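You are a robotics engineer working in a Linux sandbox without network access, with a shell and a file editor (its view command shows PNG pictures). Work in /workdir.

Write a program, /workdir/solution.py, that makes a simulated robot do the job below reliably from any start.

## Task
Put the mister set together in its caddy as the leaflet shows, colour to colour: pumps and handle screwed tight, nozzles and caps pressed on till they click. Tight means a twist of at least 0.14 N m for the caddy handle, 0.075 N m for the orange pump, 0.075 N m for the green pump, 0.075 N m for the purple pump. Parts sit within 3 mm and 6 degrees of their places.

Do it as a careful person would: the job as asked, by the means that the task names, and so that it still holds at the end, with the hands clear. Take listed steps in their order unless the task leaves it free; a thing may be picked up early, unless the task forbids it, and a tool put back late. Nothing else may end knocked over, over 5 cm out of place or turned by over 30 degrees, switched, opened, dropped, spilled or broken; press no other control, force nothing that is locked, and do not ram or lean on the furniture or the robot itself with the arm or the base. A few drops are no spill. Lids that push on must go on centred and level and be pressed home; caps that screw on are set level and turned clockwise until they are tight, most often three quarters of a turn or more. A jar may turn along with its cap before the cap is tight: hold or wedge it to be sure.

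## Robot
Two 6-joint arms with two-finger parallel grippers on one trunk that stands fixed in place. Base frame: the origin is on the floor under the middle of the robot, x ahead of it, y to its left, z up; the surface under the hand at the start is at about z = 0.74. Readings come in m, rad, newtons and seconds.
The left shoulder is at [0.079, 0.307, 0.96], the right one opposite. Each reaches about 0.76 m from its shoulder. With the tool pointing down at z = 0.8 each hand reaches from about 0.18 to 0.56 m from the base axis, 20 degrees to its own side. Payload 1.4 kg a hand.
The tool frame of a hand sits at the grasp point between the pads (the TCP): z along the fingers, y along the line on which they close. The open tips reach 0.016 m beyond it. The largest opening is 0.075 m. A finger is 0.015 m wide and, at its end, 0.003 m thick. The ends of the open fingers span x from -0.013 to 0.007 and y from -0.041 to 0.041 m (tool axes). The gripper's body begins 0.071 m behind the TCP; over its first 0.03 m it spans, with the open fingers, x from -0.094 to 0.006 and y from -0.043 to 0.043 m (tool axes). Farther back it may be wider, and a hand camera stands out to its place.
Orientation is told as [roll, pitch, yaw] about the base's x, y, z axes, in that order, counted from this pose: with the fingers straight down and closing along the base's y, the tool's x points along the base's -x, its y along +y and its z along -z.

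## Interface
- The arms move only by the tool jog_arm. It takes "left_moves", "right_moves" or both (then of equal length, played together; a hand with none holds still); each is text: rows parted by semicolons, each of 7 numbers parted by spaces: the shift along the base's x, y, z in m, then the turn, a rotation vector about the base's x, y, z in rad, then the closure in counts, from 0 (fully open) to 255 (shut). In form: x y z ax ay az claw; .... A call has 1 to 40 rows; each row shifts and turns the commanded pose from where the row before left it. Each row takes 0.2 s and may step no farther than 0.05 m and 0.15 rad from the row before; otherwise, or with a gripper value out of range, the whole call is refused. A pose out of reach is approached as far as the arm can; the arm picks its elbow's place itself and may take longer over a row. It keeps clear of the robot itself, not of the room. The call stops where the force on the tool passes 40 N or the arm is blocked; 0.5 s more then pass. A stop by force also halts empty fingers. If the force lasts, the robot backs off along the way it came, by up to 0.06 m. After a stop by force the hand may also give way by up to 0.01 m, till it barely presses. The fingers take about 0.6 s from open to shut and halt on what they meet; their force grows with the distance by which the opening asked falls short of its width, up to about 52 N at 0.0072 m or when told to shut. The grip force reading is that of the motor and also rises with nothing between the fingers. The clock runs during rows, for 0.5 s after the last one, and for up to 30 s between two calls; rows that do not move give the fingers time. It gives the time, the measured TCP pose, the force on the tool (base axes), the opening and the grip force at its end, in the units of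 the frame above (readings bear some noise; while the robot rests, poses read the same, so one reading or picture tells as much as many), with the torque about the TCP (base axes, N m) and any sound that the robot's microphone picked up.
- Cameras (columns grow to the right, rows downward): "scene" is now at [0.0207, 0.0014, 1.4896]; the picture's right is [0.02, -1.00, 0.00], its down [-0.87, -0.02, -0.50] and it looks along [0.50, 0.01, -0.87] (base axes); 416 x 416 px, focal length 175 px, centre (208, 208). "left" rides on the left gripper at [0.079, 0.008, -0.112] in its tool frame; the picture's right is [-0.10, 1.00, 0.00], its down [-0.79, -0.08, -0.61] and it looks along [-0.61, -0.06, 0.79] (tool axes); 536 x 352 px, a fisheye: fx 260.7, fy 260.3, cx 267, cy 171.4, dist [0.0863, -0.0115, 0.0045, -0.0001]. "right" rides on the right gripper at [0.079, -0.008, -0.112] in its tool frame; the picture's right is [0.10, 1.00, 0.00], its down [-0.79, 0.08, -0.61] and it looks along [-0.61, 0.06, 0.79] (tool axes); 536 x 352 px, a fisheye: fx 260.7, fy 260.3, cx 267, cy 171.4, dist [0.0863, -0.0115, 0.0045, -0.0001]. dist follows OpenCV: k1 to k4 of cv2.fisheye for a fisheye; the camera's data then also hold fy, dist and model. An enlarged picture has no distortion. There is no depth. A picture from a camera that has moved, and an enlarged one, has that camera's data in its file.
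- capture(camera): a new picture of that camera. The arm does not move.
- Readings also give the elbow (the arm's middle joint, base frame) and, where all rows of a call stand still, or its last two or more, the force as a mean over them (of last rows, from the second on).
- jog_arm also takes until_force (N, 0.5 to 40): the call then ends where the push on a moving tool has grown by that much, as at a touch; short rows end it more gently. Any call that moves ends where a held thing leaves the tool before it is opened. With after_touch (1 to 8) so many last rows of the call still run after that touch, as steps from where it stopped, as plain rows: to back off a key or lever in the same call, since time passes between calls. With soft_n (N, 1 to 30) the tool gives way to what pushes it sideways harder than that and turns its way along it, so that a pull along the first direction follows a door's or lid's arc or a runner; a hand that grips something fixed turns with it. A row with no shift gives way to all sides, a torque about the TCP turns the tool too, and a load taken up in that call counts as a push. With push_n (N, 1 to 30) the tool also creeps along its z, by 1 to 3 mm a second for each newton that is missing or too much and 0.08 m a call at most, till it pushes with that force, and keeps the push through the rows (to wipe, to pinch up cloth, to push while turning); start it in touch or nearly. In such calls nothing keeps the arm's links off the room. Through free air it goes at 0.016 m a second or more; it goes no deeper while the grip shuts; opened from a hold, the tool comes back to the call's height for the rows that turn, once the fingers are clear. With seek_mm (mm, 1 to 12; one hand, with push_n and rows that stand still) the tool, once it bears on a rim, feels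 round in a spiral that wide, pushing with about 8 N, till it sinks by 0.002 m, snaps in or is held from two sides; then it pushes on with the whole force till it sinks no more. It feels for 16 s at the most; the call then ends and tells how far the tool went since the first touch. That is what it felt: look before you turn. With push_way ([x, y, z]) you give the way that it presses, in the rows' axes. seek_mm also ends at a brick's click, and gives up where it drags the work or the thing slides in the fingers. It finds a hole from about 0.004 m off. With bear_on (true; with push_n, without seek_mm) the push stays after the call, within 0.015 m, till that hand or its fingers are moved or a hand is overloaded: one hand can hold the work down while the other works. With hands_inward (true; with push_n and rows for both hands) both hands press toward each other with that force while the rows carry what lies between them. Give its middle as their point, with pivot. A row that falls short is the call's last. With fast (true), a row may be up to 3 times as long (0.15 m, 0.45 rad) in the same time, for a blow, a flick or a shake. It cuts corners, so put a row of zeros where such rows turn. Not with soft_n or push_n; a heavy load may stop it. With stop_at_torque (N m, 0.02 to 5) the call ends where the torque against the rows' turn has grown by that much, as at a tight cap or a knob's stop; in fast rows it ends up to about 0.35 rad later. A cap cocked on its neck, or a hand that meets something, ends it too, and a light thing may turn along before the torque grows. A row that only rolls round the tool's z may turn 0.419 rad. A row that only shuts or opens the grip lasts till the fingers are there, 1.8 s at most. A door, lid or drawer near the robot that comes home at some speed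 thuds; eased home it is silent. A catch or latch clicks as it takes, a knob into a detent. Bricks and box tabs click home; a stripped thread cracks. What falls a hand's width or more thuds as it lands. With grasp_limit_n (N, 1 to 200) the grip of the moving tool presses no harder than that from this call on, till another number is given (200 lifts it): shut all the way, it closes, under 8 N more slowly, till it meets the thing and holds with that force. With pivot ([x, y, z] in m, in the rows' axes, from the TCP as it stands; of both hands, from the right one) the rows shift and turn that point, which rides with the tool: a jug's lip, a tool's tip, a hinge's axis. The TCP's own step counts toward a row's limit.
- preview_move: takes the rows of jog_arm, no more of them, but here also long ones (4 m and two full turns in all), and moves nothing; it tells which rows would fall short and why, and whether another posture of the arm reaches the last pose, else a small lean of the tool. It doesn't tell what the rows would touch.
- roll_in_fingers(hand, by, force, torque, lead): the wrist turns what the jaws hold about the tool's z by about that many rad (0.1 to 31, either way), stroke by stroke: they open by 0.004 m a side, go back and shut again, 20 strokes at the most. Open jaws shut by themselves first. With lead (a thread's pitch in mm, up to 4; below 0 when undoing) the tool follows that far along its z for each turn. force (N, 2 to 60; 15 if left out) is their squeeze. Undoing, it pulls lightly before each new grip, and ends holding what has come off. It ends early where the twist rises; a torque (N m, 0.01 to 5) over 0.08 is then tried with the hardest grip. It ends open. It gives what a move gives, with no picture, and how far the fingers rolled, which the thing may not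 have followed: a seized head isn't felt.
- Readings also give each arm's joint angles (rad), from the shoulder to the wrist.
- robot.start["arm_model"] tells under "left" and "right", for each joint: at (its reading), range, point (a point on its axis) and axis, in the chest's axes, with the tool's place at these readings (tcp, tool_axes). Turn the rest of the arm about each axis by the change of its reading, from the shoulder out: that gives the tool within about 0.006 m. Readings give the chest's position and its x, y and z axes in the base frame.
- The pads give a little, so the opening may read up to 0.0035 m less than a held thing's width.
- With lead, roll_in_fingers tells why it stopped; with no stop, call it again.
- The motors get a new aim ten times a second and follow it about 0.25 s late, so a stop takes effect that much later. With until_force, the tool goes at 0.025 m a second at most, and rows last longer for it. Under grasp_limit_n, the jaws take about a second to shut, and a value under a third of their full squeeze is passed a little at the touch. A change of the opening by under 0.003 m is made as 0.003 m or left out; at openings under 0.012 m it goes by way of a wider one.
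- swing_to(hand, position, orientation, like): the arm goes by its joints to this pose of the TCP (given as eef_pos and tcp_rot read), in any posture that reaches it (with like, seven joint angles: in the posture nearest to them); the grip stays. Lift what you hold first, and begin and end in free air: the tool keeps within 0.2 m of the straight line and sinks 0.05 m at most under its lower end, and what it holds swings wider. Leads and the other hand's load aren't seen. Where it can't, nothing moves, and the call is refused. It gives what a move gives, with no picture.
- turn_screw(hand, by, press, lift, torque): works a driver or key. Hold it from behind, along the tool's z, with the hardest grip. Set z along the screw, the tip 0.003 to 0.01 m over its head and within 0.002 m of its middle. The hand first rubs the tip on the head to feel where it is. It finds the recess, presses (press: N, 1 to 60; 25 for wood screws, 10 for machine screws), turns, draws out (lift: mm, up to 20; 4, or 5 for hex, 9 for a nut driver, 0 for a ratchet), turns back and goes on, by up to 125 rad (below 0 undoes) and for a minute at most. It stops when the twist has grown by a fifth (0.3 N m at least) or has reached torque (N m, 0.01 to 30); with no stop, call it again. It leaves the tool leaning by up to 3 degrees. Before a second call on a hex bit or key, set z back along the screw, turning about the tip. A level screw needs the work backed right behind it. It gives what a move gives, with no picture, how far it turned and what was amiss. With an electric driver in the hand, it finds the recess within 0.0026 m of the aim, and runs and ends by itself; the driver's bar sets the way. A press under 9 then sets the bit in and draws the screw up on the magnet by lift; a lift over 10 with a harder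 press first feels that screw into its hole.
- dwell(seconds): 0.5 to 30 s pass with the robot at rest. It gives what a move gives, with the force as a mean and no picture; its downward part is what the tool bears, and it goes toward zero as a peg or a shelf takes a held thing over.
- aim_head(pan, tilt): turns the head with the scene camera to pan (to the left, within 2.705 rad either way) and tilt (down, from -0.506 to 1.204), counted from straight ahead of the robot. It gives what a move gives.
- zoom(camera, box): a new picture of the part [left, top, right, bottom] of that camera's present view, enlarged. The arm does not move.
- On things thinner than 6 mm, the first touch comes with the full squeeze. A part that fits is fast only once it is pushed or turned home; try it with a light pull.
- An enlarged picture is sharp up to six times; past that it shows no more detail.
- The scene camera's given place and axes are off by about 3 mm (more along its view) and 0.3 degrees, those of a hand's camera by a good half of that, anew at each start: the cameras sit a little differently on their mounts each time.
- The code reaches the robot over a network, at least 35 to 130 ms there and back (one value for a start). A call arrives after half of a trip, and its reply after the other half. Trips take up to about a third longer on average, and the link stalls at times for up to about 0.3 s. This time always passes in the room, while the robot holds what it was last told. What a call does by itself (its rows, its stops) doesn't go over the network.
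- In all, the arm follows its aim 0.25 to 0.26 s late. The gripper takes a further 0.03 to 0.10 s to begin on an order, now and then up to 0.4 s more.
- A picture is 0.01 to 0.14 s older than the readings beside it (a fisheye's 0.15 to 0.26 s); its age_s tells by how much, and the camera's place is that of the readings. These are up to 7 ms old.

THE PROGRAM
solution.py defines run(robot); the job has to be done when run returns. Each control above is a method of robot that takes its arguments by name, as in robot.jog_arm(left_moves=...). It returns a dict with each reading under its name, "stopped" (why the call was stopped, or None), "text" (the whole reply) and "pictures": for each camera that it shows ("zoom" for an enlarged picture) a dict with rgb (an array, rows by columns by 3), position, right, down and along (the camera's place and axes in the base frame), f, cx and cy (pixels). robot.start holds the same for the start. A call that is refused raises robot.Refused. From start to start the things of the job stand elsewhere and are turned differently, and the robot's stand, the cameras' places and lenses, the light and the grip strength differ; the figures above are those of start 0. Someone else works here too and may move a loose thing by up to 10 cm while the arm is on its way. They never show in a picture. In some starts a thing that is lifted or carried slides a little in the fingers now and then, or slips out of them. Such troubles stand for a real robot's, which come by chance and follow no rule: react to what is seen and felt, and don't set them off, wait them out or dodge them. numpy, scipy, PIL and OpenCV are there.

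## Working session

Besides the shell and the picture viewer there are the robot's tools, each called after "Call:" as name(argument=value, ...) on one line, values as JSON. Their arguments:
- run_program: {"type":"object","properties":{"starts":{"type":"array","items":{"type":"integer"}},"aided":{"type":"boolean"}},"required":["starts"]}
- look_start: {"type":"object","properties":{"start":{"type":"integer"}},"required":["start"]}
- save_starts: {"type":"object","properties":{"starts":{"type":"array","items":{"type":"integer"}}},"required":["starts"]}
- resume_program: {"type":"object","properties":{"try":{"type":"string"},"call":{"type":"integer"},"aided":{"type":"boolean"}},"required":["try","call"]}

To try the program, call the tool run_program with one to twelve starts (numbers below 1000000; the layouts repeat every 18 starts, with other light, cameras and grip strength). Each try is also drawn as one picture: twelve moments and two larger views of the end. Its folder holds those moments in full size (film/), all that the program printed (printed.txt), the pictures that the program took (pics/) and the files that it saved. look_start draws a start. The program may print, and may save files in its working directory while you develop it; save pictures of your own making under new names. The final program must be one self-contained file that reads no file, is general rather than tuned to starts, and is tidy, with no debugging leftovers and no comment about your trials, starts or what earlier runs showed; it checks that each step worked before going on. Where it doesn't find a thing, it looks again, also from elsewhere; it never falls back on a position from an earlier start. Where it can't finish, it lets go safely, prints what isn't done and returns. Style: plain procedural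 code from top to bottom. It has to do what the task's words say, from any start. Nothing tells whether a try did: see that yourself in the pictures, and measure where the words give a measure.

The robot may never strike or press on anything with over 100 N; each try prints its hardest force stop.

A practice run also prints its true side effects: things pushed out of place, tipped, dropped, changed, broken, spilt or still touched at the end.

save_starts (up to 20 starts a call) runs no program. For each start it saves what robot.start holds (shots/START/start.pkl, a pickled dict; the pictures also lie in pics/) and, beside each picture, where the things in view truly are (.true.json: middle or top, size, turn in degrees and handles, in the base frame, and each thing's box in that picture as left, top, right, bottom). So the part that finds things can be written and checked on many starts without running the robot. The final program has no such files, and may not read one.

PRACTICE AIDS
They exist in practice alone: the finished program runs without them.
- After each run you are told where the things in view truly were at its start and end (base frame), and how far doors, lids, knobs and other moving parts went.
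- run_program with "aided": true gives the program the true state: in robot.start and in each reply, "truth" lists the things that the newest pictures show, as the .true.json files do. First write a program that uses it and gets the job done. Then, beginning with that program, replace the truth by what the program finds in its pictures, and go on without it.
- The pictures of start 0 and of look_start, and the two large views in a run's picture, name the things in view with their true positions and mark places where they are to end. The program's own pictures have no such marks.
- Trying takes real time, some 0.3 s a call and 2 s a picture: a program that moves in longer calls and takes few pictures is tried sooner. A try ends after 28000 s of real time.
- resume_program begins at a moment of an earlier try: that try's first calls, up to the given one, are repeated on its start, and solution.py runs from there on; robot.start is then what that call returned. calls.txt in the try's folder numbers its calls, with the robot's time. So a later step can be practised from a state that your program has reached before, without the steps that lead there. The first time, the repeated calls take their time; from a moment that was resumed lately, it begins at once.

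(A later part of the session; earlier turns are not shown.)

Call:
run_program(starts=[218,226,227,228,229,230,231,232,233,234,235,236], aided=false)

```text
start 218: the program ran to its end; ended at 1398 s after 917 calls; force stops 0; side effects: none; picture: runs/062_start218/film.png
truly, at the start (base frame, m): bamboo caddy middle [0.412, 0.24, 0.76], turned -41.0 degrees; orange bottle middle [0.327, 0.467, 0.782], turned -143.0 degrees; green bottle middle [0.332, 0.36, 0.782], turned 36.0 degrees; purple bottle middle [0.532, 0.301, 0.782], turned -102.0 degrees; refill funnel middle [0.691, 0.051, 0.813], turned -147.0 degrees; caddy handle middle [0.091, 0.492, 0.812], turned -148.0 degrees; orange pump middle [0.467, 0.093, 0.753], turned -159.0 degrees; orange nozzle middle [0.503, -0.054, 0.747], turned -170.0 degrees; orange cap middle [0.247, 0.357, 0.754], turned -112.0 degrees; green pump middle [0.433, 0.022, 0.753], turned -105.0 degrees; green nozzle middle [0.302, 0.299, 0.747], turned 65.0 degrees; green cap middle [0.377, 0.44, 0.754], turned -42.0 degrees; purple pump middle [0.627, -0.007, 0.753], turned 34.0 degrees; purple nozzle middle [0.662, 0.251, 0.747], turned -109.0 degrees; purple cap middle [0.43, 0.395, 0.754], turned 92.0 degrees; mister leaflet middle [0.552, 0.514, 0.873], turned -39.0 degrees
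truly, at the end (base frame, m): bamboo caddy middle [0.412, 0.24, 0.76], turned -42.0 degrees; orange bottle middle [0.356, 0.237, 0.791], turned 155.0 degrees; green bottle middle [0.41, 0.296, 0.791], turned -18.0 degrees; purple bottle middle [0.468, 0.244, 0.791], turned 76.0 degrees; refill funnel middle [0.415, 0.185, 0.77], turned -144.0 degrees; caddy handle middle [-0.011, 0.513, 0.753], turned 106.0 degrees; orange pump middle [0.356, 0.237, 0.81], turned -165.0 degrees; orange nozzle middle [0.503, -0.054, 0.747], turned -170.0 degrees; orange cap middle [0.247, 0.357, 0.754], turned -112.0 degrees; green pump middle [0.41, 0.296, 0.81], turned 118.0 degrees; green nozzle middle [0.302, 0.299, 0.747], turned 65.0 degrees; green cap middle [0.377, 0.44, 0.754], turned -42.0 degrees; purple pump middle [0.468, 0.244, 0.816], turned 100.0 degrees; purple nozzle middle [0.662, 0.251, 0.747], turned -109.0 degrees; purple cap middle [0.43, 0.395, 0.754], turned 92.0 degrees; soap box middle [0.02, 0.567, 0.748], turned -39.0 degrees
Trouble: the purple pump is not on its seat
Trouble: the purple pump is not to be seen
Trouble: the purple pump is not to be seen
Trouble: the purple pump is not to be seen
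Trouble: the purple pump is not to be seen
Trouble: the purple pump is not to be seen
Trouble: the purple pump is not to be seen
Not done: purple pump, orange nozzle, green nozzle, purple nozzle, orange cap, green cap, purple cap, handle

start 226: the program ran to its end; ended at 1938 s after 1104 calls; force stops 0; side effects: none; picture: runs/062_start226/film.png
truly, at the start (base frame, m): bamboo caddy middle [0.365, 0.089, 0.76], turned -10.0 degrees; orange bottle middle [0.363, 0.342, 0.782], turned 91.0 degrees; green bottle middle [0.617, 0.443, 0.782], turned 103.0 degrees; purple bottle middle [0.47, 0.243, 0.782], turned 89.0 degrees; refill funnel middle [0.54, -0.201, 0.813], turned -164.0 degrees; caddy handle middle [0.445, 0.435, 0.812], turned -143.0 degrees; orange pump middle [0.585, 0.154, 0.753], turned -46.0 degrees; orange nozzle middle [0.366, -0.101, 0.747], turned 45.0 degrees; orange cap middle [0.375, 0.229, 0.754], turned -110.0 degrees; green pump middle [0.609, -0.165, 0.753], turned -94.0 degrees; green nozzle middle [0.417, -0.212, 0.747], turned -128.0 degrees; green cap middle [0.584, 0.08, 0.754], turned 42.0 degrees; purple pump middle [0.576, -0.084, 0.752], turned 38.0 degrees; purple nozzle middle [0.289, -0.281, 0.747], turned 38.0 degrees; purple cap middle [0.57, 0.287, 0.754], turned 40.0 degrees; soap box middle [0.415, 0.585, 0.748], turned -84.0 degrees
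truly, at the end (base frame, m): bamboo caddy middle [0.365, 0.089, 0.76], turned -10.0 degrees; orange bottle middle [0.319, 0.057, 0.791], turned -169.0 degrees; green bottle middle [0.333, 0.134, 0.791], turned 58.0 degrees; purple bottle middle [0.409, 0.121, 0.791], turned -139.0 degrees; refill funnel middle [0.397, 0.043, 0.77], turned -136.0 degrees; caddy handle middle [0.365, 0.089, 0.841], turned 160.0 degrees; orange pump middle [0.319, 0.057, 0.81], turned 10.0 degrees; orange nozzle middle [0.319, 0.057, 0.852], turned 65.0 degrees; orange cap middle [0.319, 0.057, 0.852], turned -143.0 degrees; green pump middle [0.333, 0.134, 0.81], turned -153.0 degrees; green nozzle middle [0.333, 0.134, 0.852], turned -77.0 degrees; green cap middle [0.333, 0.134, 0.852], turned 57.0 degrees; purple pump middle [0.409, 0.121, 0.81], turned 41.0 degrees; purple nozzle middle [0.409, 0.121, 0.853], turned 27.0 degrees; purple cap middle [0.409, 0.121, 0.852], turned 8.0 degrees; soap box middle [0.415, 0.585, 0.748], turned -84.0 degrees
The mister set is together.

start 227: the program ran to its end; ended at 1797 s after 1043 calls; force stops 0; side effects: none; picture: runs/062_start227/film.png
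truly, at the start (base frame, m): bamboo caddy middle [0.463, 0.229, 0.76], turned 88.0 degrees; orange bottle middle [0.339, 0.263, 0.782], turned -127.0 degrees; green bottle middle [0.39, 0.458, 0.782], turned 126.0 degrees; purple bottle middle [0.364, 0.359, 0.782], turned 6.0 degrees; refill funnel middle [0.555, -0.146, 0.813], turned -180.0 degrees; caddy handle middle [0.535, 0.482, 0.812], turned -143.0 degrees; orange pump middle [0.496, -0.246, 0.753], turned 147.0 degrees; orange nozzle middle [0.365, 0.007, 0.747], turned -144.0 degrees; orange cap middle [0.641, 0.3, 0.754], turned -46.0 degrees; green pump middle [0.464, -0.038, 0.753], turned -69.0 degrees; green nozzle middle [0.49, 0.059, 0.747], turned 58.0 degrees; green cap middle [0.623, 0.129, 0.754], turned 58.0 degrees; purple nozzle middle [0.373, 0.122, 0.747], turned 118.0 degrees; purple cap middle [0.49, 0.354, 0.754], turned -109.0 degrees; long blue tile middle [0.521, -0.642, 0.744], turned -94.0 degrees; pump holder middle [0.555, -0.12, 0.775], turned -90.0 degrees
truly, at the end (base frame, m): bamboo caddy middle [0.462, 0.229, 0.76], turned 87.0 degrees; orange bottle middle [0.498, 0.189, 0.791], turned -120.0 degrees; green bottle middle [0.42, 0.193, 0.791], turned 97.0 degrees; purple bottle middle [0.424, 0.27, 0.791], turned 0.0 degrees; refill funnel middle [0.503, 0.266, 0.77], turned -111.0 degrees; caddy handle middle [0.462, 0.229, 0.841], turned -176.0 degrees; orange pump middle [0.498, 0.189, 0.81], turned -155.0 degrees; orange nozzle middle [0.498, 0.189, 0.852], turned -117.0 degrees; orange cap middle [0.498, 0.189, 0.852], turned -60.0 degrees; green pump middle [0.42, 0.193, 0.81], turned -110.0 degrees; green nozzle middle [0.42, 0.193, 0.852], turned 52.0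 degrees; green cap middle [0.42, 0.193, 0.852], turned 45.0 degrees; purple pump middle [0.424, 0.27, 0.81], turned 167.0 degrees; purple nozzle middle [0.424, 0.27, 0.852], turned 140.0 degrees; purple cap middle [0.424, 0.27, 0.852], turned -129.0 degrees
The mister set is together.

start 228: the program ran to its end; ended at 2126 s after 1198 calls; force stops 0; side effects: none; picture: runs/062_start228/film.png
truly, at the start (base frame, m): bamboo caddy middle [0.465, 0.11, 0.76], turned -88.0 degrees; orange bottle middle [0.406, 0.298, 0.782], turned 81.0 degrees; green bottle middle [0.473, 0.259, 0.782], turned 139.0 degrees; purple bottle middle [0.508, 0.351, 0.782], turned -157.0 degrees; refill funnel middle [0.563, -0.258, 0.813], turned -177.0 degrees; caddy handle middle [0.575, 0.304, 0.812], turned -144.0 degrees; orange pump middle [0.447, -0.166, 0.755], turned 12.0 degrees; orange nozzle middle [0.391, -0.112, 0.747], turned -34.0 degrees; orange cap middle [0.342, 0.267, 0.754], turned 69.0 degrees; green pump middle [0.448, -0.343, 0.753], turned -1.0 degrees; green nozzle middle [0.439, -0.144, 0.747], turned -125.0 degrees; green cap middle [0.494, -0.037, 0.754], turned -56.0 degrees; purple pump middle [0.603, -0.182, 0.761], turned -109.0 degrees; purple nozzle middle [0.658, -0.039, 0.747], turned -18.0 degrees; purple cap middle [0.624, 0.126, 0.754], turned 110.0 degrees; soap box middle [0.465, 0.535, 0.748], turned -84.0 degrees
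truly, at the end (base frame, m): bamboo caddy middle [0.466, 0.111, 0.76], turned -88.0 degrees; orange bottle middle [0.425, 0.149, 0.791], turned -148.0 degrees; green bottle middle [0.504, 0.151, 0.791], turned 142.0 degrees; purple bottle middle [0.505, 0.073, 0.791], turned 134.0 degrees; refill funnel middle [0.428, 0.071, 0.77], turned -130.0 degrees; caddy handle middle [0.466, 0.111, 0.841], turned -161.0 degrees; orange pump middle [0.425, 0.149, 0.81], turned 34.0 degrees; orange nozzle middle [0.425, 0.149, 0.852], turned -6.0 degrees; orange cap middle [0.425, 0.149, 0.852], turned 47.0 degrees; green pump middle [0.504, 0.151, 0.81], turned -110.0 degrees; green nozzle middle [0.504, 0.151, 0.852], turned -91.0 degrees; green cap middle [0.504, 0.151, 0.852], turned -37.0 degrees; purple pump middle [0.505, 0.073, 0.81], turned -109.0 degrees; purple nozzle middle [0.505, 0.073, 0.852], turned 7.0 degrees; purple cap middle [0.505, 0.073, 0.852], turned 141.0 degrees; pink mailer right front ear middle [0.369, 0.735, 0.741], turned to -0.0 degrees (shut 90.0, open 0.0)
truly, parts that move: pink mailer right front ear turns from 90 (shut) to 0 (open) degrees: -0 at the start, -0 to -0 on the way, -0 at the end
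Trouble: the purple pump is not in the hand as it should be
Trouble: the purple pump is not where it was
The mister set is together.

start 229: the program ran to its end; ended at 1852 s after 1055 calls; force stops 0; side effects: none; picture: runs/062_start229/film.png
truly, at the start (base frame, m): bamboo caddy middle [0.421, 0.117, 0.76], turned -164.0 degrees; orange bottle middle [0.454, 0.347, 0.782], turned -114.0 degrees; green bottle middle [0.531, 0.493, 0.782], turned -153.0 degrees; purple bottle middle [0.433, 0.456, 0.782], turned 15.0 degrees; refill funnel middle [0.543, -0.146, 0.813], turned 166.0 degrees; caddy handle middle [0.354, 0.487, 0.812], turned 162.0 degrees; orange pump middle [0.603, -0.214, 0.753], turned 173.0 degrees; orange nozzle middle [0.414, -0.232, 0.747], turned 110.0 degrees; orange cap middle [0.357, 0.248, 0.754], turned 165.0 degrees; green pump middle [0.383, -0.205, 0.753], turned 143.0 degrees; green cap middle [0.376, 0.337, 0.754], turned 10.0 degrees; purple pump middle [0.441, -0.157, 0.752], turned -154.0 degrees; purple nozzle middle [0.448, -0.075, 0.747], turned 82.0 degrees; purple cap middle [0.534, 0.295, 0.754], turned 44.0 degrees; soap box middle [0.415, 0.635, 0.748], turned -84.0 degrees; long blue tile middle [0.471, -0.642, 0.744], turned -94.0 degrees
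truly, at the end (base frame, m): bamboo caddy middle [0.421, 0.118, 0.76], turned -164.0 degrees; orange bottle middle [0.448, 0.166, 0.791], turned -137.0 degrees; green bottle middle [0.469, 0.091, 0.791], turned 164.0 degrees; purple bottle middle [0.394, 0.07, 0.791], turned 111.0 degrees; refill funnel middle [0.373, 0.145, 0.77], turned -159.0 degrees; caddy handle middle [0.421, 0.118, 0.841], turned 101.0 degrees; orange pump middle [0.448, 0.166, 0.81], turned -138.0 degrees; orange nozzle middle [0.448, 0.166, 0.852], turned 156.0 degrees; orange cap middle [0.448, 0.166, 0.852], turned 153.0 degrees; green pump middle [0.469, 0.091, 0.81], turned 9.0 degrees; green cap middle [0.469, 0.091, 0.852], turned -28.0 degrees; purple pump middle [0.394, 0.07, 0.81], turned -147.0 degrees; purple nozzle middle [0.394, 0.07, 0.852], turned 99.0 degrees; purple cap middle [0.394, 0.07, 0.852], turned 7.0 degrees
Trouble: the fingers have missed the green nozzle
The mister set is together.

start 230: the program ran to its end; ended at 1742 s after 1040 calls; force stops 0; side effects: none; picture: runs/062_start230/film.png
truly, at the start (base frame, m): bamboo caddy middle [0.47, 0.062, 0.76], turned -8.0 degrees; orange bottle middle [0.507, 0.195, 0.782], turned 8.0 degrees; green bottle middle [0.607, 0.23, 0.782], turned -35.0 degrees; purple bottle middle [0.453, 0.295, 0.782], turned -145.0 degrees; refill funnel middle [0.494, -0.305, 0.813], turned 176.0 degrees; caddy handle middle [0.535, 0.284, 0.812], turned 147.0 degrees; orange pump middle [0.341, -0.349, 0.753], turned 86.0 degrees; orange nozzle middle [0.608, -0.405, 0.747], turned -70.0 degrees; orange cap middle [0.295, 0.184, 0.754], turned -178.0 degrees; green pump middle [0.397, -0.218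, 0.753], turned -72.0 degrees; green nozzle middle [0.286, -0.04, 0.747], turned 75.0 degrees; green cap middle [0.343, 0.091, 0.754], turned 108.0 degrees; purple pump middle [0.538, -0.173, 0.753], turned -122.0 degrees; purple nozzle middle [0.402, -0.442, 0.747], turned 94.0 degrees; purple cap middle [0.553, 0.342, 0.754], turned -136.0 degrees; pump holder middle [0.496, -0.279, 0.775], turned -94.0 degrees
truly, at the end (base frame, m): bamboo caddy middle [0.471, 0.063, 0.76], turned -7.0 degrees; orange bottle middle [0.428, 0.03, 0.791], turned -4.0 degrees; green bottle middle [0.437, 0.107, 0.791], turned -77.0 degrees; purple bottle middle [0.514, 0.097, 0.791], turned -147.0 degrees; refill funnel middle [0.506, 0.02, 0.77], turned -145.0 degrees; caddy handle middle [0.471, 0.063, 0.841], turned 117.0 degrees; orange pump middle [0.428, 0.03, 0.81], turned -128.0 degrees; orange nozzle middle [0.428, 0.03, 0.852], turned -34.0 degrees; orange cap middle [0.428, 0.03, 0.852], turned -160.0 degrees; green pump middle [0.437, 0.107, 0.81], turned -135.0 degrees; green nozzle middle [0.437, 0.107, 0.852], turned 110.0 degrees; green cap middle [0.437, 0.107, 0.852], turned 131.0 degrees; purple pump middle [0.514, 0.097, 0.81], turned -120.0 degrees; purple nozzle middle [0.514, 0.097, 0.853], turned 159.0 degrees; purple cap middle [0.514, 0.097, 0.852], turned -76.0 degrees; pink mailer right front ear middle [0.319, 0.685, 0.741], turned to -0.0 degrees (shut 90.0, open 0.0)
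truly, parts that move: pink mailer right front ear turns from 90 (shut) to 0 (open) degrees: -0 at the start, -0 to -0 on the way, -0 at the end
The mister set is together.

start 231: the program ran to its end; ended at 1876 s after 1065 calls; force stops 0; side effects: none; picture: runs/062_start231/film.png
truly, at the start (base frame, m): bamboo caddy middle [0.543, -0.009, 0.76], turned 15.0 degrees; orange bottle middle [0.341, 0.37, 0.782], turned -180.0 degrees; green bottle middle [0.621, 0.269, 0.782], turned -129.0 degrees; purple bottle middle [0.343, 0.266, 0.782], turned 3.0 degrees; refill funnel middle [0.482, -0.311, 0.813], turned 174.0 degrees; caddy handle middle [0.426, 0.344, 0.812], turned 177.0 degrees; orange pump middle [0.527, -0.36, 0.753], turned -137.0 degrees; orange nozzle middle [0.638, -0.179, 0.747], turned -40.0 degrees; orange cap middle [0.289, -0.071, 0.754], turned -70.0 degrees; green pump middle [0.333, -0.171, 0.753], turned 27.0 degrees; green nozzle middle [0.312, -0.132, 0.747], turned 4.0 degrees; green cap middle [0.339, -0.051, 0.754], turned -155.0 degrees; purple pump middle [0.562, -0.153, 0.753], turned 30.0 degrees; purple nozzle middle [0.329, -0.364, 0.747], turned -33.0 degrees; purple cap middle [0.415, 0.061, 0.754], turned 56.0 degrees; soap box middle [0.415, 0.485, 0.748], turned -84.0 degrees
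truly, at the end (base frame, m): bamboo caddy middle [0.543, -0.01, 0.76], turned 16.0 degrees; orange bottle middle [0.516, -0.058, 0.791], turned 88.0 degrees; green bottle middle [0.496, 0.017, 0.791], turned -155.0 degrees; purple bottle middle [0.57, 0.038, 0.791], turned 156.0 degrees; refill funnel middle [0.591, -0.037, 0.77], turned -157.0 degrees; caddy handle middle [0.543, -0.01, 0.841], turned 133.0 degrees; orange pump middle [0.516, -0.058, 0.81], turned 120.0 degrees; orange nozzle middle [0.516, -0.058, 0.852], turned 16.0 degrees; orange cap middle [0.516, -0.058, 0.852], turned -96.0 degrees; green pump middle [0.496, 0.017, 0.81], turned 139.0 degrees; green nozzle middle [0.496, 0.017, 0.853], turned 34.0 degrees; green cap middle [0.496, 0.017, 0.852], turned -162.0 degrees; purple pump middle [0.57, 0.038, 0.81], turned -169.0 degrees; purple cap middle [0.57, 0.038, 0.852], turned 67.0 degrees; pink mailer right front ear middle [0.319, 0.685, 0.741], turned to -0.0 degrees (shut 90.0, open 0.0); pink mailer right inner wall middle [0.405, 0.606, 0.741], turned to 0.0 degrees (shut 90.0, open 0.0)
truly, parts that move: pink mailer right front ear turns from 90 (shut) to 0 (open) degrees: -0 at the start, -0 to -0 on the way, -0 at the end; pink mailer right inner wall turns from 90 (shut) to 0 (open) degrees: 0 at the start, 0 to 0 on the way, 0 at the end
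The mister set is together.

start 232: the program ran to its end; ended at 1946 s after 1196 calls; force stops 0; side effects: none; picture: runs/062_start232/film.png
truly, at the start (base frame, m): bamboo caddy middle [0.532, 0.126, 0.76], turned -94.0 degrees; orange bottle middle [0.54, -0.051, 0.782], turned 113.0 degrees; green bottle middle [0.669, 0.017, 0.782], turned 75.0 degrees; purple bottle middle [0.439, 0.409, 0.782], turned -44.0 degrees; refill funnel middle [0.62, -0.305, 0.813], turned -176.0 degrees; caddy handle middle [0.656, 0.382, 0.812], turned 143.0 degrees; orange pump middle [0.499, -0.386, 0.753], turned 116.0 degrees; orange nozzle middle [0.504, -0.137, 0.747], turned 66.0 degrees; orange cap middle [0.651, 0.076, 0.754], turned -56.0 degrees; green pump middle [0.435, -0.249, 0.753], turned 176.0 degrees; green nozzle middle [0.413, -0.162, 0.747], turned -172.0 degrees; green cap middle [0.402, 0.091, 0.754], turned -144.0 degrees; purple pump middle [0.507, -0.226, 0.753], turned -19.0 degrees; purple nozzle middle [0.454, -0.128, 0.747], turned 50.0 degrees; purple cap middle [0.451, -0.074, 0.754], turned -169.0 degrees; soap box middle [0.515, 0.485, 0.748], turned -84.0 degrees
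truly, at the end (base frame, m): bamboo caddy middle [0.536, 0.128, 0.76], turned -91.0 degrees; orange bottle middle [0.497, 0.167, 0.791], turned 138.0 degrees; green bottle middle [0.576, 0.167, 0.791], turned 73.0 degrees; purple bottle middle [0.574, 0.089, 0.791], turned -141.0 degrees; refill funnel middle [0.496, 0.09, 0.77], turned -133.0 degrees; caddy handle middle [0.536, 0.128, 0.841], turned 118.0 degrees; orange pump middle [0.497, 0.167, 0.81], turned -92.0 degrees; orange nozzle middle [0.497, 0.167, 0.852], turned 97.0 degrees; orange cap middle [0.497, 0.167, 0.852], turned -52.0 degrees; green pump middle [0.576, 0.167, 0.81], turned -103.0 degrees; green nozzle middle [0.576, 0.167, 0.852], turned -131.0 degrees; green cap middle [0.576, 0.167, 0.852], turned -119.0 degrees; purple pump middle [0.574, 0.089, 0.81], turned 107.0 degrees; purple nozzle middle [0.574, 0.089, 0.852], turned 31.0 degrees; purple cap middle [0.574, 0.089, 0.852], turned -145.0 degrees
Trouble: the fingers have missed the purple pump
The mister set is together.

start 233: the program ran to its end; ended at 1866 s after 1048 calls; force stops 0; side effects: none; picture: runs/062_start233/film.png
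truly, at the start (base frame, m): bamboo caddy middle [0.34, 0.116, 0.76], turned -165.0 degrees; orange bottle middle [0.679, 0.47, 0.782], turned 142.0 degrees; green bottle middle [0.328, 0.515, 0.782], turned 76.0 degrees; purple bottle middle [0.51, 0.39, 0.782], turned 3.0 degrees; refill funnel middle [0.522, -0.079, 0.813], turned 172.0 degrees; caddy handle middle [0.388, 0.422, 0.812], turned 168.0 degrees; orange pump middle [0.436, 0.035, 0.753], turned 153.0 degrees; orange nozzle middle [0.379, -0.017, 0.747], turned 43.0 degrees; orange cap middle [0.542, 0.152, 0.754], turned -152.0 degrees; green cap middle [0.471, 0.248, 0.754], turned -45.0 degrees; purple pump middle [0.444, -0.167, 0.753], turned -123.0 degrees; purple nozzle middle [0.486, 0.186, 0.747], turned 1.0 degrees; purple cap middle [0.518, 0.528, 0.754], turned 62.0 degrees; long blue tile middle [0.471, -0.592, 0.744], turned -94.0 degrees; soap box middle [0.415, 0.685, 0.748], turned -84.0 degrees; long brown tile middle [0.471, -0.7, 0.744], turned -94.0 degrees
truly, at the end (base frame, m): bamboo caddy middle [0.34, 0.116, 0.76], turned -165.0 degrees; orange bottle middle [0.366, 0.164, 0.791], turned 125.0 degrees; green bottle middle [0.387, 0.089, 0.791], turned 2.0 degrees; purple bottle middle [0.311, 0.069, 0.791], turned -32.0 degrees; refill funnel middle [0.293, 0.143, 0.77], turned -155.0 degrees; caddy handle middle [0.34, 0.116, 0.841], turned 98.0 degrees; orange pump middle [0.366, 0.164, 0.81], turned 13.0 degrees; orange nozzle middle [0.366, 0.164, 0.853], turned 47.0 degrees; orange cap middle [0.366, 0.164, 0.852], turned -160.0 degrees; green pump middle [0.387, 0.089, 0.81], turned -68.0 degrees; green cap middle [0.387, 0.089, 0.852], turned -77.0 degrees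; purple pump middle [0.311, 0.069, 0.81], turned -56.0 degrees; purple nozzle middle [0.311, 0.069, 0.853], turned -25.0 degrees; purple cap middle [0.311, 0.069, 0.852], turned 6.0 degrees
truly, parts that move: pink mailer right inner wall turns from 90 (shut) to 0 (open) degrees: 0 at the start, 0 to 0 on the way, 0 at the end
The mister set is together.

start 234: the program ran to its end; ended at 1974 s after 1096 calls; force stops 0; side effects: none; picture: runs/062_start234/film.png
truly, at the start (base frame, m): bamboo caddy middle [0.485, -0.008, 0.76], turned -175.0 degrees; orange bottle middle [0.542, 0.135, 0.782], turned 167.0 degrees; green bottle middle [0.446, 0.251, 0.782], turned 158.0 degrees; purple bottle middle [0.431, 0.403, 0.782], turned -9.0 degrees; refill funnel middle [0.461, -0.332, 0.813], turned -158.0 degrees; caddy handle middle [0.313, 0.251, 0.812], turned -164.0 degrees; orange pump middle [0.52, -0.453, 0.753], turned -14.0 degrees; orange nozzle middle [0.391, -0.151, 0.747], turned -151.0 degrees; orange cap middle [0.365, 0.131, 0.754], turned -11.0 degrees; green pump middle [0.373, -0.296, 0.752], turned -130.0 degrees; green nozzle middle [0.346, 0.044, 0.747], turned 33.0 degrees; green cap middle [0.353, 0.189, 0.754], turned -174.0 degrees; purple pump middle [0.563, -0.38, 0.753], turned -179.0 degrees; purple nozzle middle [0.534, -0.159, 0.747], turned 21.0 degrees; purple cap middle [0.288, 0.333, 0.754], turned 92.0 degrees; soap box middle [0.415, 0.485, 0.748], turned -84.0 degrees
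truly, at the end (base frame, m): bamboo caddy middle [0.485, -0.008, 0.76], turned -174.0 degrees; orange bottle middle [0.52, 0.036, 0.791], turned 170.0 degrees; green bottle middle [0.527, -0.043, 0.791], turned 157.0 degrees; purple bottle middle [0.45, -0.051, 0.791], turned -47.0 degrees; refill funnel middle [0.442, 0.027, 0.77], turned -115.0 degrees; caddy handle middle [0.485, -0.008, 0.841], turned 179.0 degrees; orange pump middle [0.52, 0.036, 0.81], turned -129.0 degrees; orange nozzle middle [0.52, 0.036, 0.852], turned -122.0 degrees; orange cap middle [0.52, 0.036, 0.852], turned -17.0 degrees; green pump middle [0.527, -0.043, 0.81], turned 166.0 degrees; green nozzle middle [0.527, -0.043, 0.852], turned 15.0 degrees; green cap middle [0.527, -0.043, 0.852], turned 151.0 degrees; purple pump middle [0.45, -0.051, 0.81], turned -118.0 degrees; purple nozzle middle [0.45, -0.051, 0.853], turned 28.0 degrees; purple cap middle [0.45, -0.051, 0.852], turned 108.0 degrees; pink mailer right front ear middle [0.319, 0.685, 0.741], turned to -0.0 degrees (shut 90.0, open 0.0)
truly, parts that move: pink mailer right front ear turns from 90 (shut) to 0 (open) degrees: -0 at the start, -0 to -0 on the way, -0 at the end
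Trouble: the left arm stopped: stopped in row 5 (left hand): the held thing left the tool; the commanded pose is now the measured one
The mister set is together.

start 235: the program ran to its end; ended at 1821 s after 1048 calls; force stops 0; side effects: none; picture: runs/062_start235/film.png
truly, at the start (base frame, m): bamboo caddy middle [0.504, -0.034, 0.76], turned 28.0 degrees; orange bottle middle [0.417, 0.13, 0.782], turned -135.0 degrees; green bottle middle [0.659, 0.29, 0.782], turned -103.0 degrees; purple bottle middle [0.528, 0.127, 0.782], turned 159.0 degrees; refill funnel middle [0.605, -0.296, 0.813], turned 180.0 degrees; caddy handle middle [0.543, 0.338, 0.812], turned 155.0 degrees; orange pump middle [0.383, -0.207, 0.753], turned -95.0 degrees; orange cap middle [0.537, 0.282, 0.754], turned -68.0 degrees; green pump middle [0.725, -0.35, 0.752], turned 128.0 degrees; green nozzle middle [0.433, -0.201, 0.747], turned -93.0 degrees; green cap middle [0.437, 0.307, 0.754], turned -2.0 degrees; purple pump middle [0.388, -0.365, 0.755], turned 81.0 degrees; purple nozzle middle [0.389, -0.391, 0.747], turned 147.0 degrees; purple cap middle [0.416, 0.239, 0.754], turned 2.0 degrees; soap box middle [0.515, 0.485, 0.748], turned -84.0 degrees; pink mailer right inner wall middle [0.505, 0.606, 0.741], turned to 0.0 degrees (shut 90.0, open 0.0)
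truly, at the end (base frame, m): bamboo caddy middle [0.504, -0.032, 0.76], turned 29.0 degrees; orange bottle middle [0.489, -0.085, 0.791], turned -157.0 degrees; green bottle middle [0.451, -0.017, 0.791], turned -147.0 degrees; purple bottle middle [0.52, 0.021, 0.791], turned 158.0 degrees; refill funnel middle [0.557, -0.048, 0.77], turned -151.0 degrees; caddy handle middle [0.504, -0.032, 0.841], turned 119.0 degrees; orange pump middle [0.489, -0.085, 0.81], turned -159.0 degrees; orange cap middle [0.489, -0.085, 0.852], turned -171.0 degrees; green pump middle [0.451, -0.017, 0.81], turned 176.0 degrees; green nozzle middle [0.451, -0.017, 0.852], turned -71.0 degrees; green cap middle [0.451, -0.017, 0.852], turned -39.0 degrees; purple pump middle [0.52, 0.021, 0.81], turned -143.0 degrees; purple nozzle middle [0.52, 0.021, 0.852], turned -174.0 degrees; purple cap middle [0.52, 0.021, 0.852], turned -18.0 degrees; pink mailer right front ear middle [0.419, 0.685, 0.741], turned to -0.0 degrees (shut 90.0, open 0.0)
truly, parts that move: pink mailer right inner wall turns from 90 (shut) to 0 (open) degrees: 0 at the start, 0 to 0 on the way, 0 at the end; pink mailer right front ear turns from 90 (shut) to 0 (open) degrees: -0 at the start, -0 to -0 on the way, -0 at the end
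The mister set is together.

start 236: the program ran to its end; ended at 1858 s after 1137 calls; force stops 0; side effects: none; picture: runs/062_start236/film.png
truly, at the start (base frame, m): bamboo caddy middle [0.412, 0.24, 0.76], turned -41.0 degrees; orange bottle middle [0.327, 0.467, 0.782], turned -143.0 degrees; green bottle middle [0.332, 0.36, 0.782], turned 36.0 degrees; purple bottle middle [0.532, 0.301, 0.782], turned -102.0 degrees; refill funnel middle [0.691, 0.051, 0.813], turned -147.0 degrees; caddy handle middle [0.091, 0.492, 0.812], turned -148.0 degrees; orange pump middle [0.467, 0.093, 0.753], turned -159.0 degrees; orange nozzle middle [0.503, -0.054, 0.747], turned -170.0 degrees; orange cap middle [0.247, 0.357, 0.754], turned -112.0 degrees; green pump middle [0.433, 0.022, 0.753], turned -105.0 degrees; green nozzle middle [0.302, 0.299, 0.747], turned 65.0 degrees; green cap middle [0.377, 0.44, 0.754], turned -42.0 degrees; purple pump middle [0.627, -0.007, 0.753], turned 34.0 degrees; purple nozzle middle [0.662, 0.251, 0.747], turned -109.0 degrees; purple cap middle [0.43, 0.395, 0.754], turned 92.0 degrees; mister leaflet middle [0.552, 0.515, 0.873], turned -39.0 degrees
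truly, at the end (base frame, m): bamboo caddy middle [0.412, 0.24, 0.76], turned -41.0 degrees; orange bottle middle [0.356, 0.236, 0.791], turned 175.0 degrees; green bottle middle [0.408, 0.295, 0.791], turned 30.0 degrees; purple bottle middle [0.466, 0.244, 0.791], turned 39.0 degrees; refill funnel middle [0.415, 0.185, 0.77], turned -144.0 degrees; caddy handle middle [0.412, 0.24, 0.841], turned 153.0 degrees; orange pump middle [0.356, 0.236, 0.81], turned 124.0 degrees; orange nozzle middle [0.356, 0.236, 0.853], turned -157.0 degrees; orange cap middle [0.356, 0.236, 0.852], turned 171.0 degrees; green pump middle [0.408, 0.295, 0.81], turned 124.0 degrees; green nozzle middle [0.408, 0.295, 0.852], turned 49.0 degrees; green cap middle [0.408, 0.295, 0.852], turned -70.0 degrees; purple pump middle [0.466, 0.244, 0.81], turned -62.0 degrees; purple nozzle middle [0.466, 0.244, 0.852], turned -89.0 degrees; purple cap middle [0.466, 0.244, 0.852], turned 70.0 degrees; soap box middle [0.021, 0.566, 0.748], turned -39.0 degrees
The mister set is together.
```

```bash
cd /workdir && cp solution.py src_bak_062/solution_062.py; diff -rq src src_bak_062; awk '{print $1,$2,$4}' runs/062_start218/calls.txt | awk '$3=="zoom"{printf "%s(%d) ", $1,$2}' | fold -w 200 | head -30; ls runs/062_start218/pics | grep png | wc -l
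```

```text
Only in src_bak_062: solution_062.py
3(8) 4(8) 5(8) 6(8) 7(8) 8(9) 9(9) 10(9) 11(9) 12(9) 13(9) 14(9) 15(10) 16(10) 17(10) 18(20) 22(30) 26(39) 30(43) 34(52) 38(60) 42(69) 46(77) 50(85) 55(103) 59(113) 63(120) 67(126) 71(131) 75(138) 79(
148) 83(152) 85(160) 86(160) 87(160) 88(160) 89(160) 90(161) 91(161) 92(161) 93(161) 94(161) 95(161) 96(161) 97(161) 98(162) 99(162) 100(162) 104(171) 108(175) 112(184) 118(193) 121(198) 124(203) 133(
218) 135(225) 136(225) 137(225) 138(225) 139(225) 140(225) 141(225) 142(226) 143(226) 144(226) 145(226) 146(226) 147(226) 148(226) 149(227) 153(237) 159(245) 163(257) 166(263) 176(281) 180(291) 186(29
9) 189(304) 192(309) 204(331) 208(338) 214(346) 217(353) 220(358) 230(375) 232(381) 233(381) 234(382) 235(382) 236(382) 237(382) 238(382) 239(382) 240(382) 241(382) 242(383) 243(383) 244(383) 245(383)
 246(383) 250(394) 256(418) 262(426) 265(438) 266(438) 269(443) 280(463) 284(470) 285(470) 287(472) 292(482) 293(482) 294(482) 295(482) 296(483) 297(483) 298(483) 299(483) 300(483) 301(483) 302(483) 3
03(483) 304(484) 305(484) 306(484) 310(495) 314(503) 320(511) 324(524) 325(525) 328(530) 341(554) 345(562) 346(562) 348(564) 363(596) 378(628) 393(660) 408(694) 423(727) 426(730) 430(737) 434(746) 440
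(754) 443(764) 450(775) 454(782) 460(790) 463(800) 464(800) 467(805) 479(827) 483(833) 484(834) 486(836) 501(868) 516(900) 531(932) 546(966) 561(1000) 564(1002) 566(1007) 567(1007) 568(1008) 569(1008)
 570(1008) 571(1008) 572(1008) 573(1008) 574(1008) 575(1009) 576(1009) 577(1009) 578(1009) 579(1009) 580(1009) 584(1022) 588(1028) 592(1035) 596(1043) 601(1059) 606(1076) 611(1087) 612(1087) 613(1087)
 614(1087) 615(1088) 616(1088) 617(1088) 618(1088) 619(1088) 620(1088) 621(1088) 622(1088) 623(1089) 624(1089) 625(1089) 626(1091) 627(1091) 628(1091) 629(1091) 630(1091) 631(1092) 632(1092) 633(1092)
 634(1092) 635(1092) 636(1092) 637(1092) 638(1093) 639(1093) 640(1093) 644(1103) 648(1111) 652(1119) 656(1128) 660(1135) 665(1147) 670(1156) 671(1157) 672(1157) 673(1157) 674(1157) 675(1157) 676(1157)
 677(1157) 678(1158) 679(1158) 680(1158) 681(1158) 682(1158) 683(1158) 684(1158) 685(1160) 686(1160) 687(1161) 688(1161) 689(1161) 690(1161) 691(1161) 692(1161) 693(1161) 694(1161) 695(1162) 696(1162)
 697(1162) 698(1162) 699(1162) 703(1174) 707(1181) 711(1188) 715(1194) 719(1200) 723(1205) 728(1211) 729(1211) 730(1211) 731(1211) 732(1212) 733(1212) 734(1212) 735(1212) 736(1212) 737(1212) 738(1212)
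 739(1213) 740(1213) 741(1213) 742(1213) 743(1215) 744(1215) 745(1215) 746(1215) 747(1216) 748(1216) 749(1216) 750(1216) 751(1216) 752(1216) 753(1216) 754(1217) 755(1217) 756(1217) 757(1217) 761(1229)
 765(1236) 769(1244) 773(1250) 777(1256) 781(1261) 786(1272) 787(1272) 788(1272) 789(1272) 790(1272) 791(1272) 792(1272) 793(1273) 794(1273) 795(1273) 796(1273) 797(1273) 798(1273) 799(1273) 800(1274)
 801(1275) 802(1276) 803(1276) 804(1276) 805(1276) 806(1276) 807(1276) 808(1276) 809(1276) 810(1277) 811(1277) 812(1277) 813(1277) 814(1277) 815(1277) 819(1289) 823(1299) 827(1306) 831(1311) 836(1323)
 840(1329) 845(1339) 846(1339) 847(1339) 848(1339) 849(1340) 850(1340) 851(1340) 852(1340) 853(1340) 854(1340) 855(1340) 856(1341) 857(1341) 858(1341) 859(1341) 860(1343) 861(1343) 862(1343) 863(1343)
 864(1343) 865(1344) 866(1344) 867(1344) 868(1344) 869(1344) 870(1344) 871(1344) 872(1344) 873(1345) 874(1345) 878(1357) 882(1368) 886(1372) 890(1377) 894(1385) 898(1389) 903(1396) 904(1396) 905(1396)
 906(1396) 907(1397) 908(1397) 909(1397) 910(1397) 911(1397) 912(1397) 913(1397) 914(1397) 915(1398) 916(1398) 917(1398) 380
```

View /workdir/runs/062_start218/film.png

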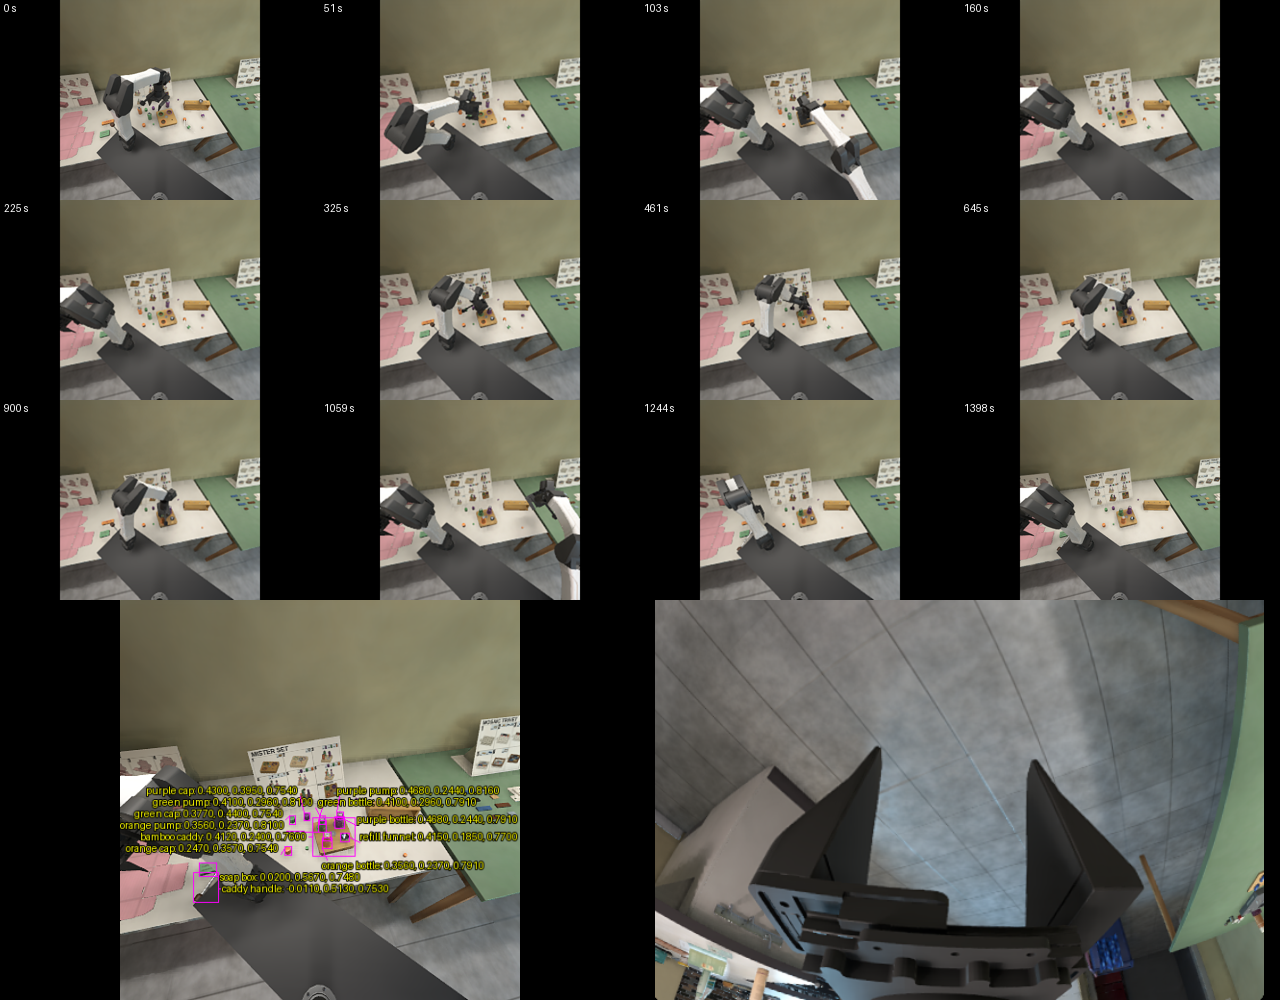

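```bash
cd /workdir && ls runs/062_start218/pics | grep png | tr '\n' ' ' | sed 's/_zoom.png//g' | fold -w 220 | sed -n 1,8p; python3 - <<'EOF'
import cv2, numpy as np, glob, os
d='/workdir/runs/062_start218/'
names=sorted(os.path.basename(p) for p in glob.glob(d+'pics/*_zoom.png'))
nums=[int(n.split('_')[0]) for n in names]
sel=[n for n,k in zip(names,nums) if 279<=k<=290]
print(sel)
ims=[cv2.putText(cv2.resize(cv2.imread(d+'pics/'+n),(400,400)),n[:3],(5,25),0,.8,(0,255,255),2) for n in sel[:4]]
while len(ims)<4: ims.append(np.zeros((400,400,3),np.uint8))
film=sorted(glob.glob(d+'film/*.png'))
fr=[]
for p in film[8:12]:
    im=cv2.imread(p); h,w=im.shape[:2]
    fr.append(cv2.putText(cv2.resize(im[int(.4*h):int(.85*h),0:int(.45*w)],(400,400),interpolation=cv2.INTER_CUBIC),os.path.basename(p)[:-4],(5,25),0,.8,(0,255,255),2))
cv2.imwrite('/workdir/tmp/a218.png',np.vstack([np.hstack(ims),np.hstack(fr)]))
EOF
```

```text
000_left.png 000_right.png 000_scene.png 004 005 006 007 008 009 010 011 012 013 014 015 016 017 018 019 025 030 035 040 045 050 055 060 067 072 077 082 086 091 096 100 103 104 105 106 107 108 109 110 111 112 113 114 115
 116 117 118 123 127 132 139 142 146 156 159 160 161 162 163 164 165 166 167 168 169 170 171 172 173 178 184 189 192 203 208 214 217 221 234 238 245 248 251 262 265 266 267 268 269 270 271 272 273 274 275 276 277 278 279
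 283 290 296 300 301 304 316 320 321 323 328 329 330 331 332 333 334 335 336 337 338 339 340 341 342 347 351 357 362 363 366 380 384 385 387 403 419 435 451 467 470 474 478 484 488 495 499 505 508 509 513 525 529 530 532
 548 564 579 595 611 614 616 617 618 619 620 621 622 623 624 625 626 627 628 629 630 634 638 642 646 652 657 662 663 664 665 666 667 668 669 670 671 672 673 674 675 676 677 678 679 680 681 682 683 684 685 686 687 688 689
 690 691 695 699 704 708 712 717 722 723 724 725 726 727 728 729 730 731 732 733 734 735 736 737 738 739 740 741 742 743 744 745 746 747 748 749 750 751 755 760 764 768 772 776 781 782 783 784 785 786 787 788 789 790 791
 792 793 794 795 796 797 798 799 800 801 802 803 804 805 806 807 808 809 810 814 818 823 827 831 835 840 841 842 843 844 845 846 847 848 849 850 851 852 853 854 855 856 857 858 859 860 861 862 863 864 865 866 867 868 869
 873 877 881 886 891 895 900 901 902 903 904 905 906 907 908 909 910 911 912 913 914 915 916 917 918 919 920 921 922 923 924 925 926 927 928 929 933 937 941 945 950 954 959 960 961 962 963 964 965 966 967 968 969 970 971
 972 973 ['279_zoom.png', '283_zoom.png', '290_zoom.png']
```

View /workdir/tmp/a218.png

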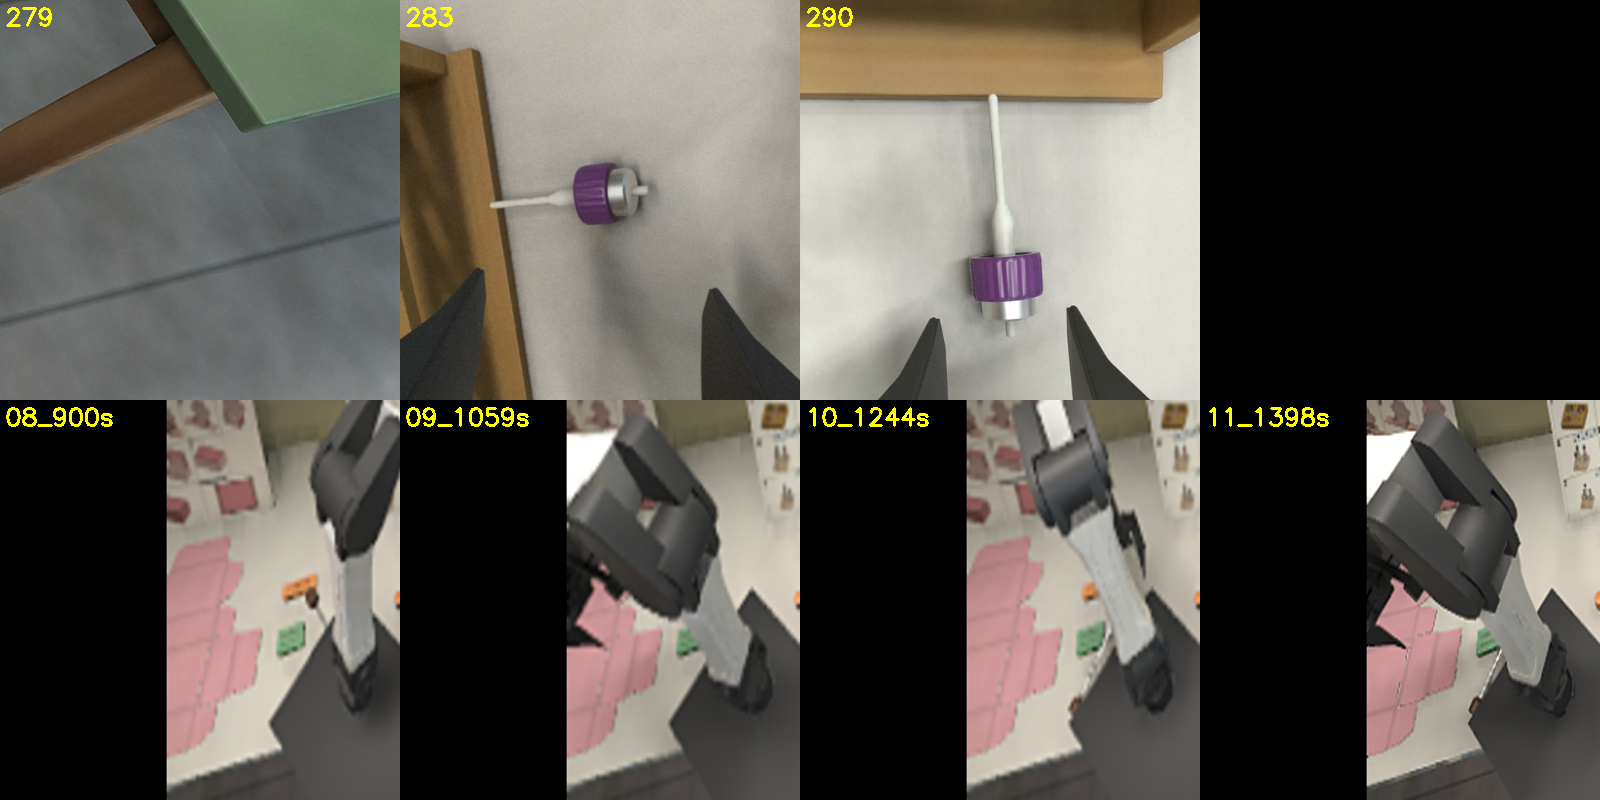

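```bash
cd /workdir && python3 - <<'EOF'
import cv2, numpy as np
d='/workdir/runs/062_start218/pics/'
ims=[cv2.putText(cv2.resize(cv2.imread(d+'%03d_zoom.png'%n),(400,400)),str(n),(5,25),0,.8,(0,255,255),2) for n in (316,320,321,323)]
cv2.imwrite('/workdir/tmp/a218.png',np.hstack(ims))
ims=[cv2.putText(cv2.resize(cv2.imread(d+'%03d_zoom.png'%n),(260,260)),str(n),(5,25),0,.8,(0,255,255),2) for n in (634,638,642,646,652,657,695,699,704,708,712,717,755,760,764,768,772,776,814,818,823,827,831,835)]
cv2.imwrite('/workdir/tmp/b218.png',np.vstack([np.hstack(ims[k:k+6]) for k in range(0,24,6)]))
EOF
```

```text
(no output)
```

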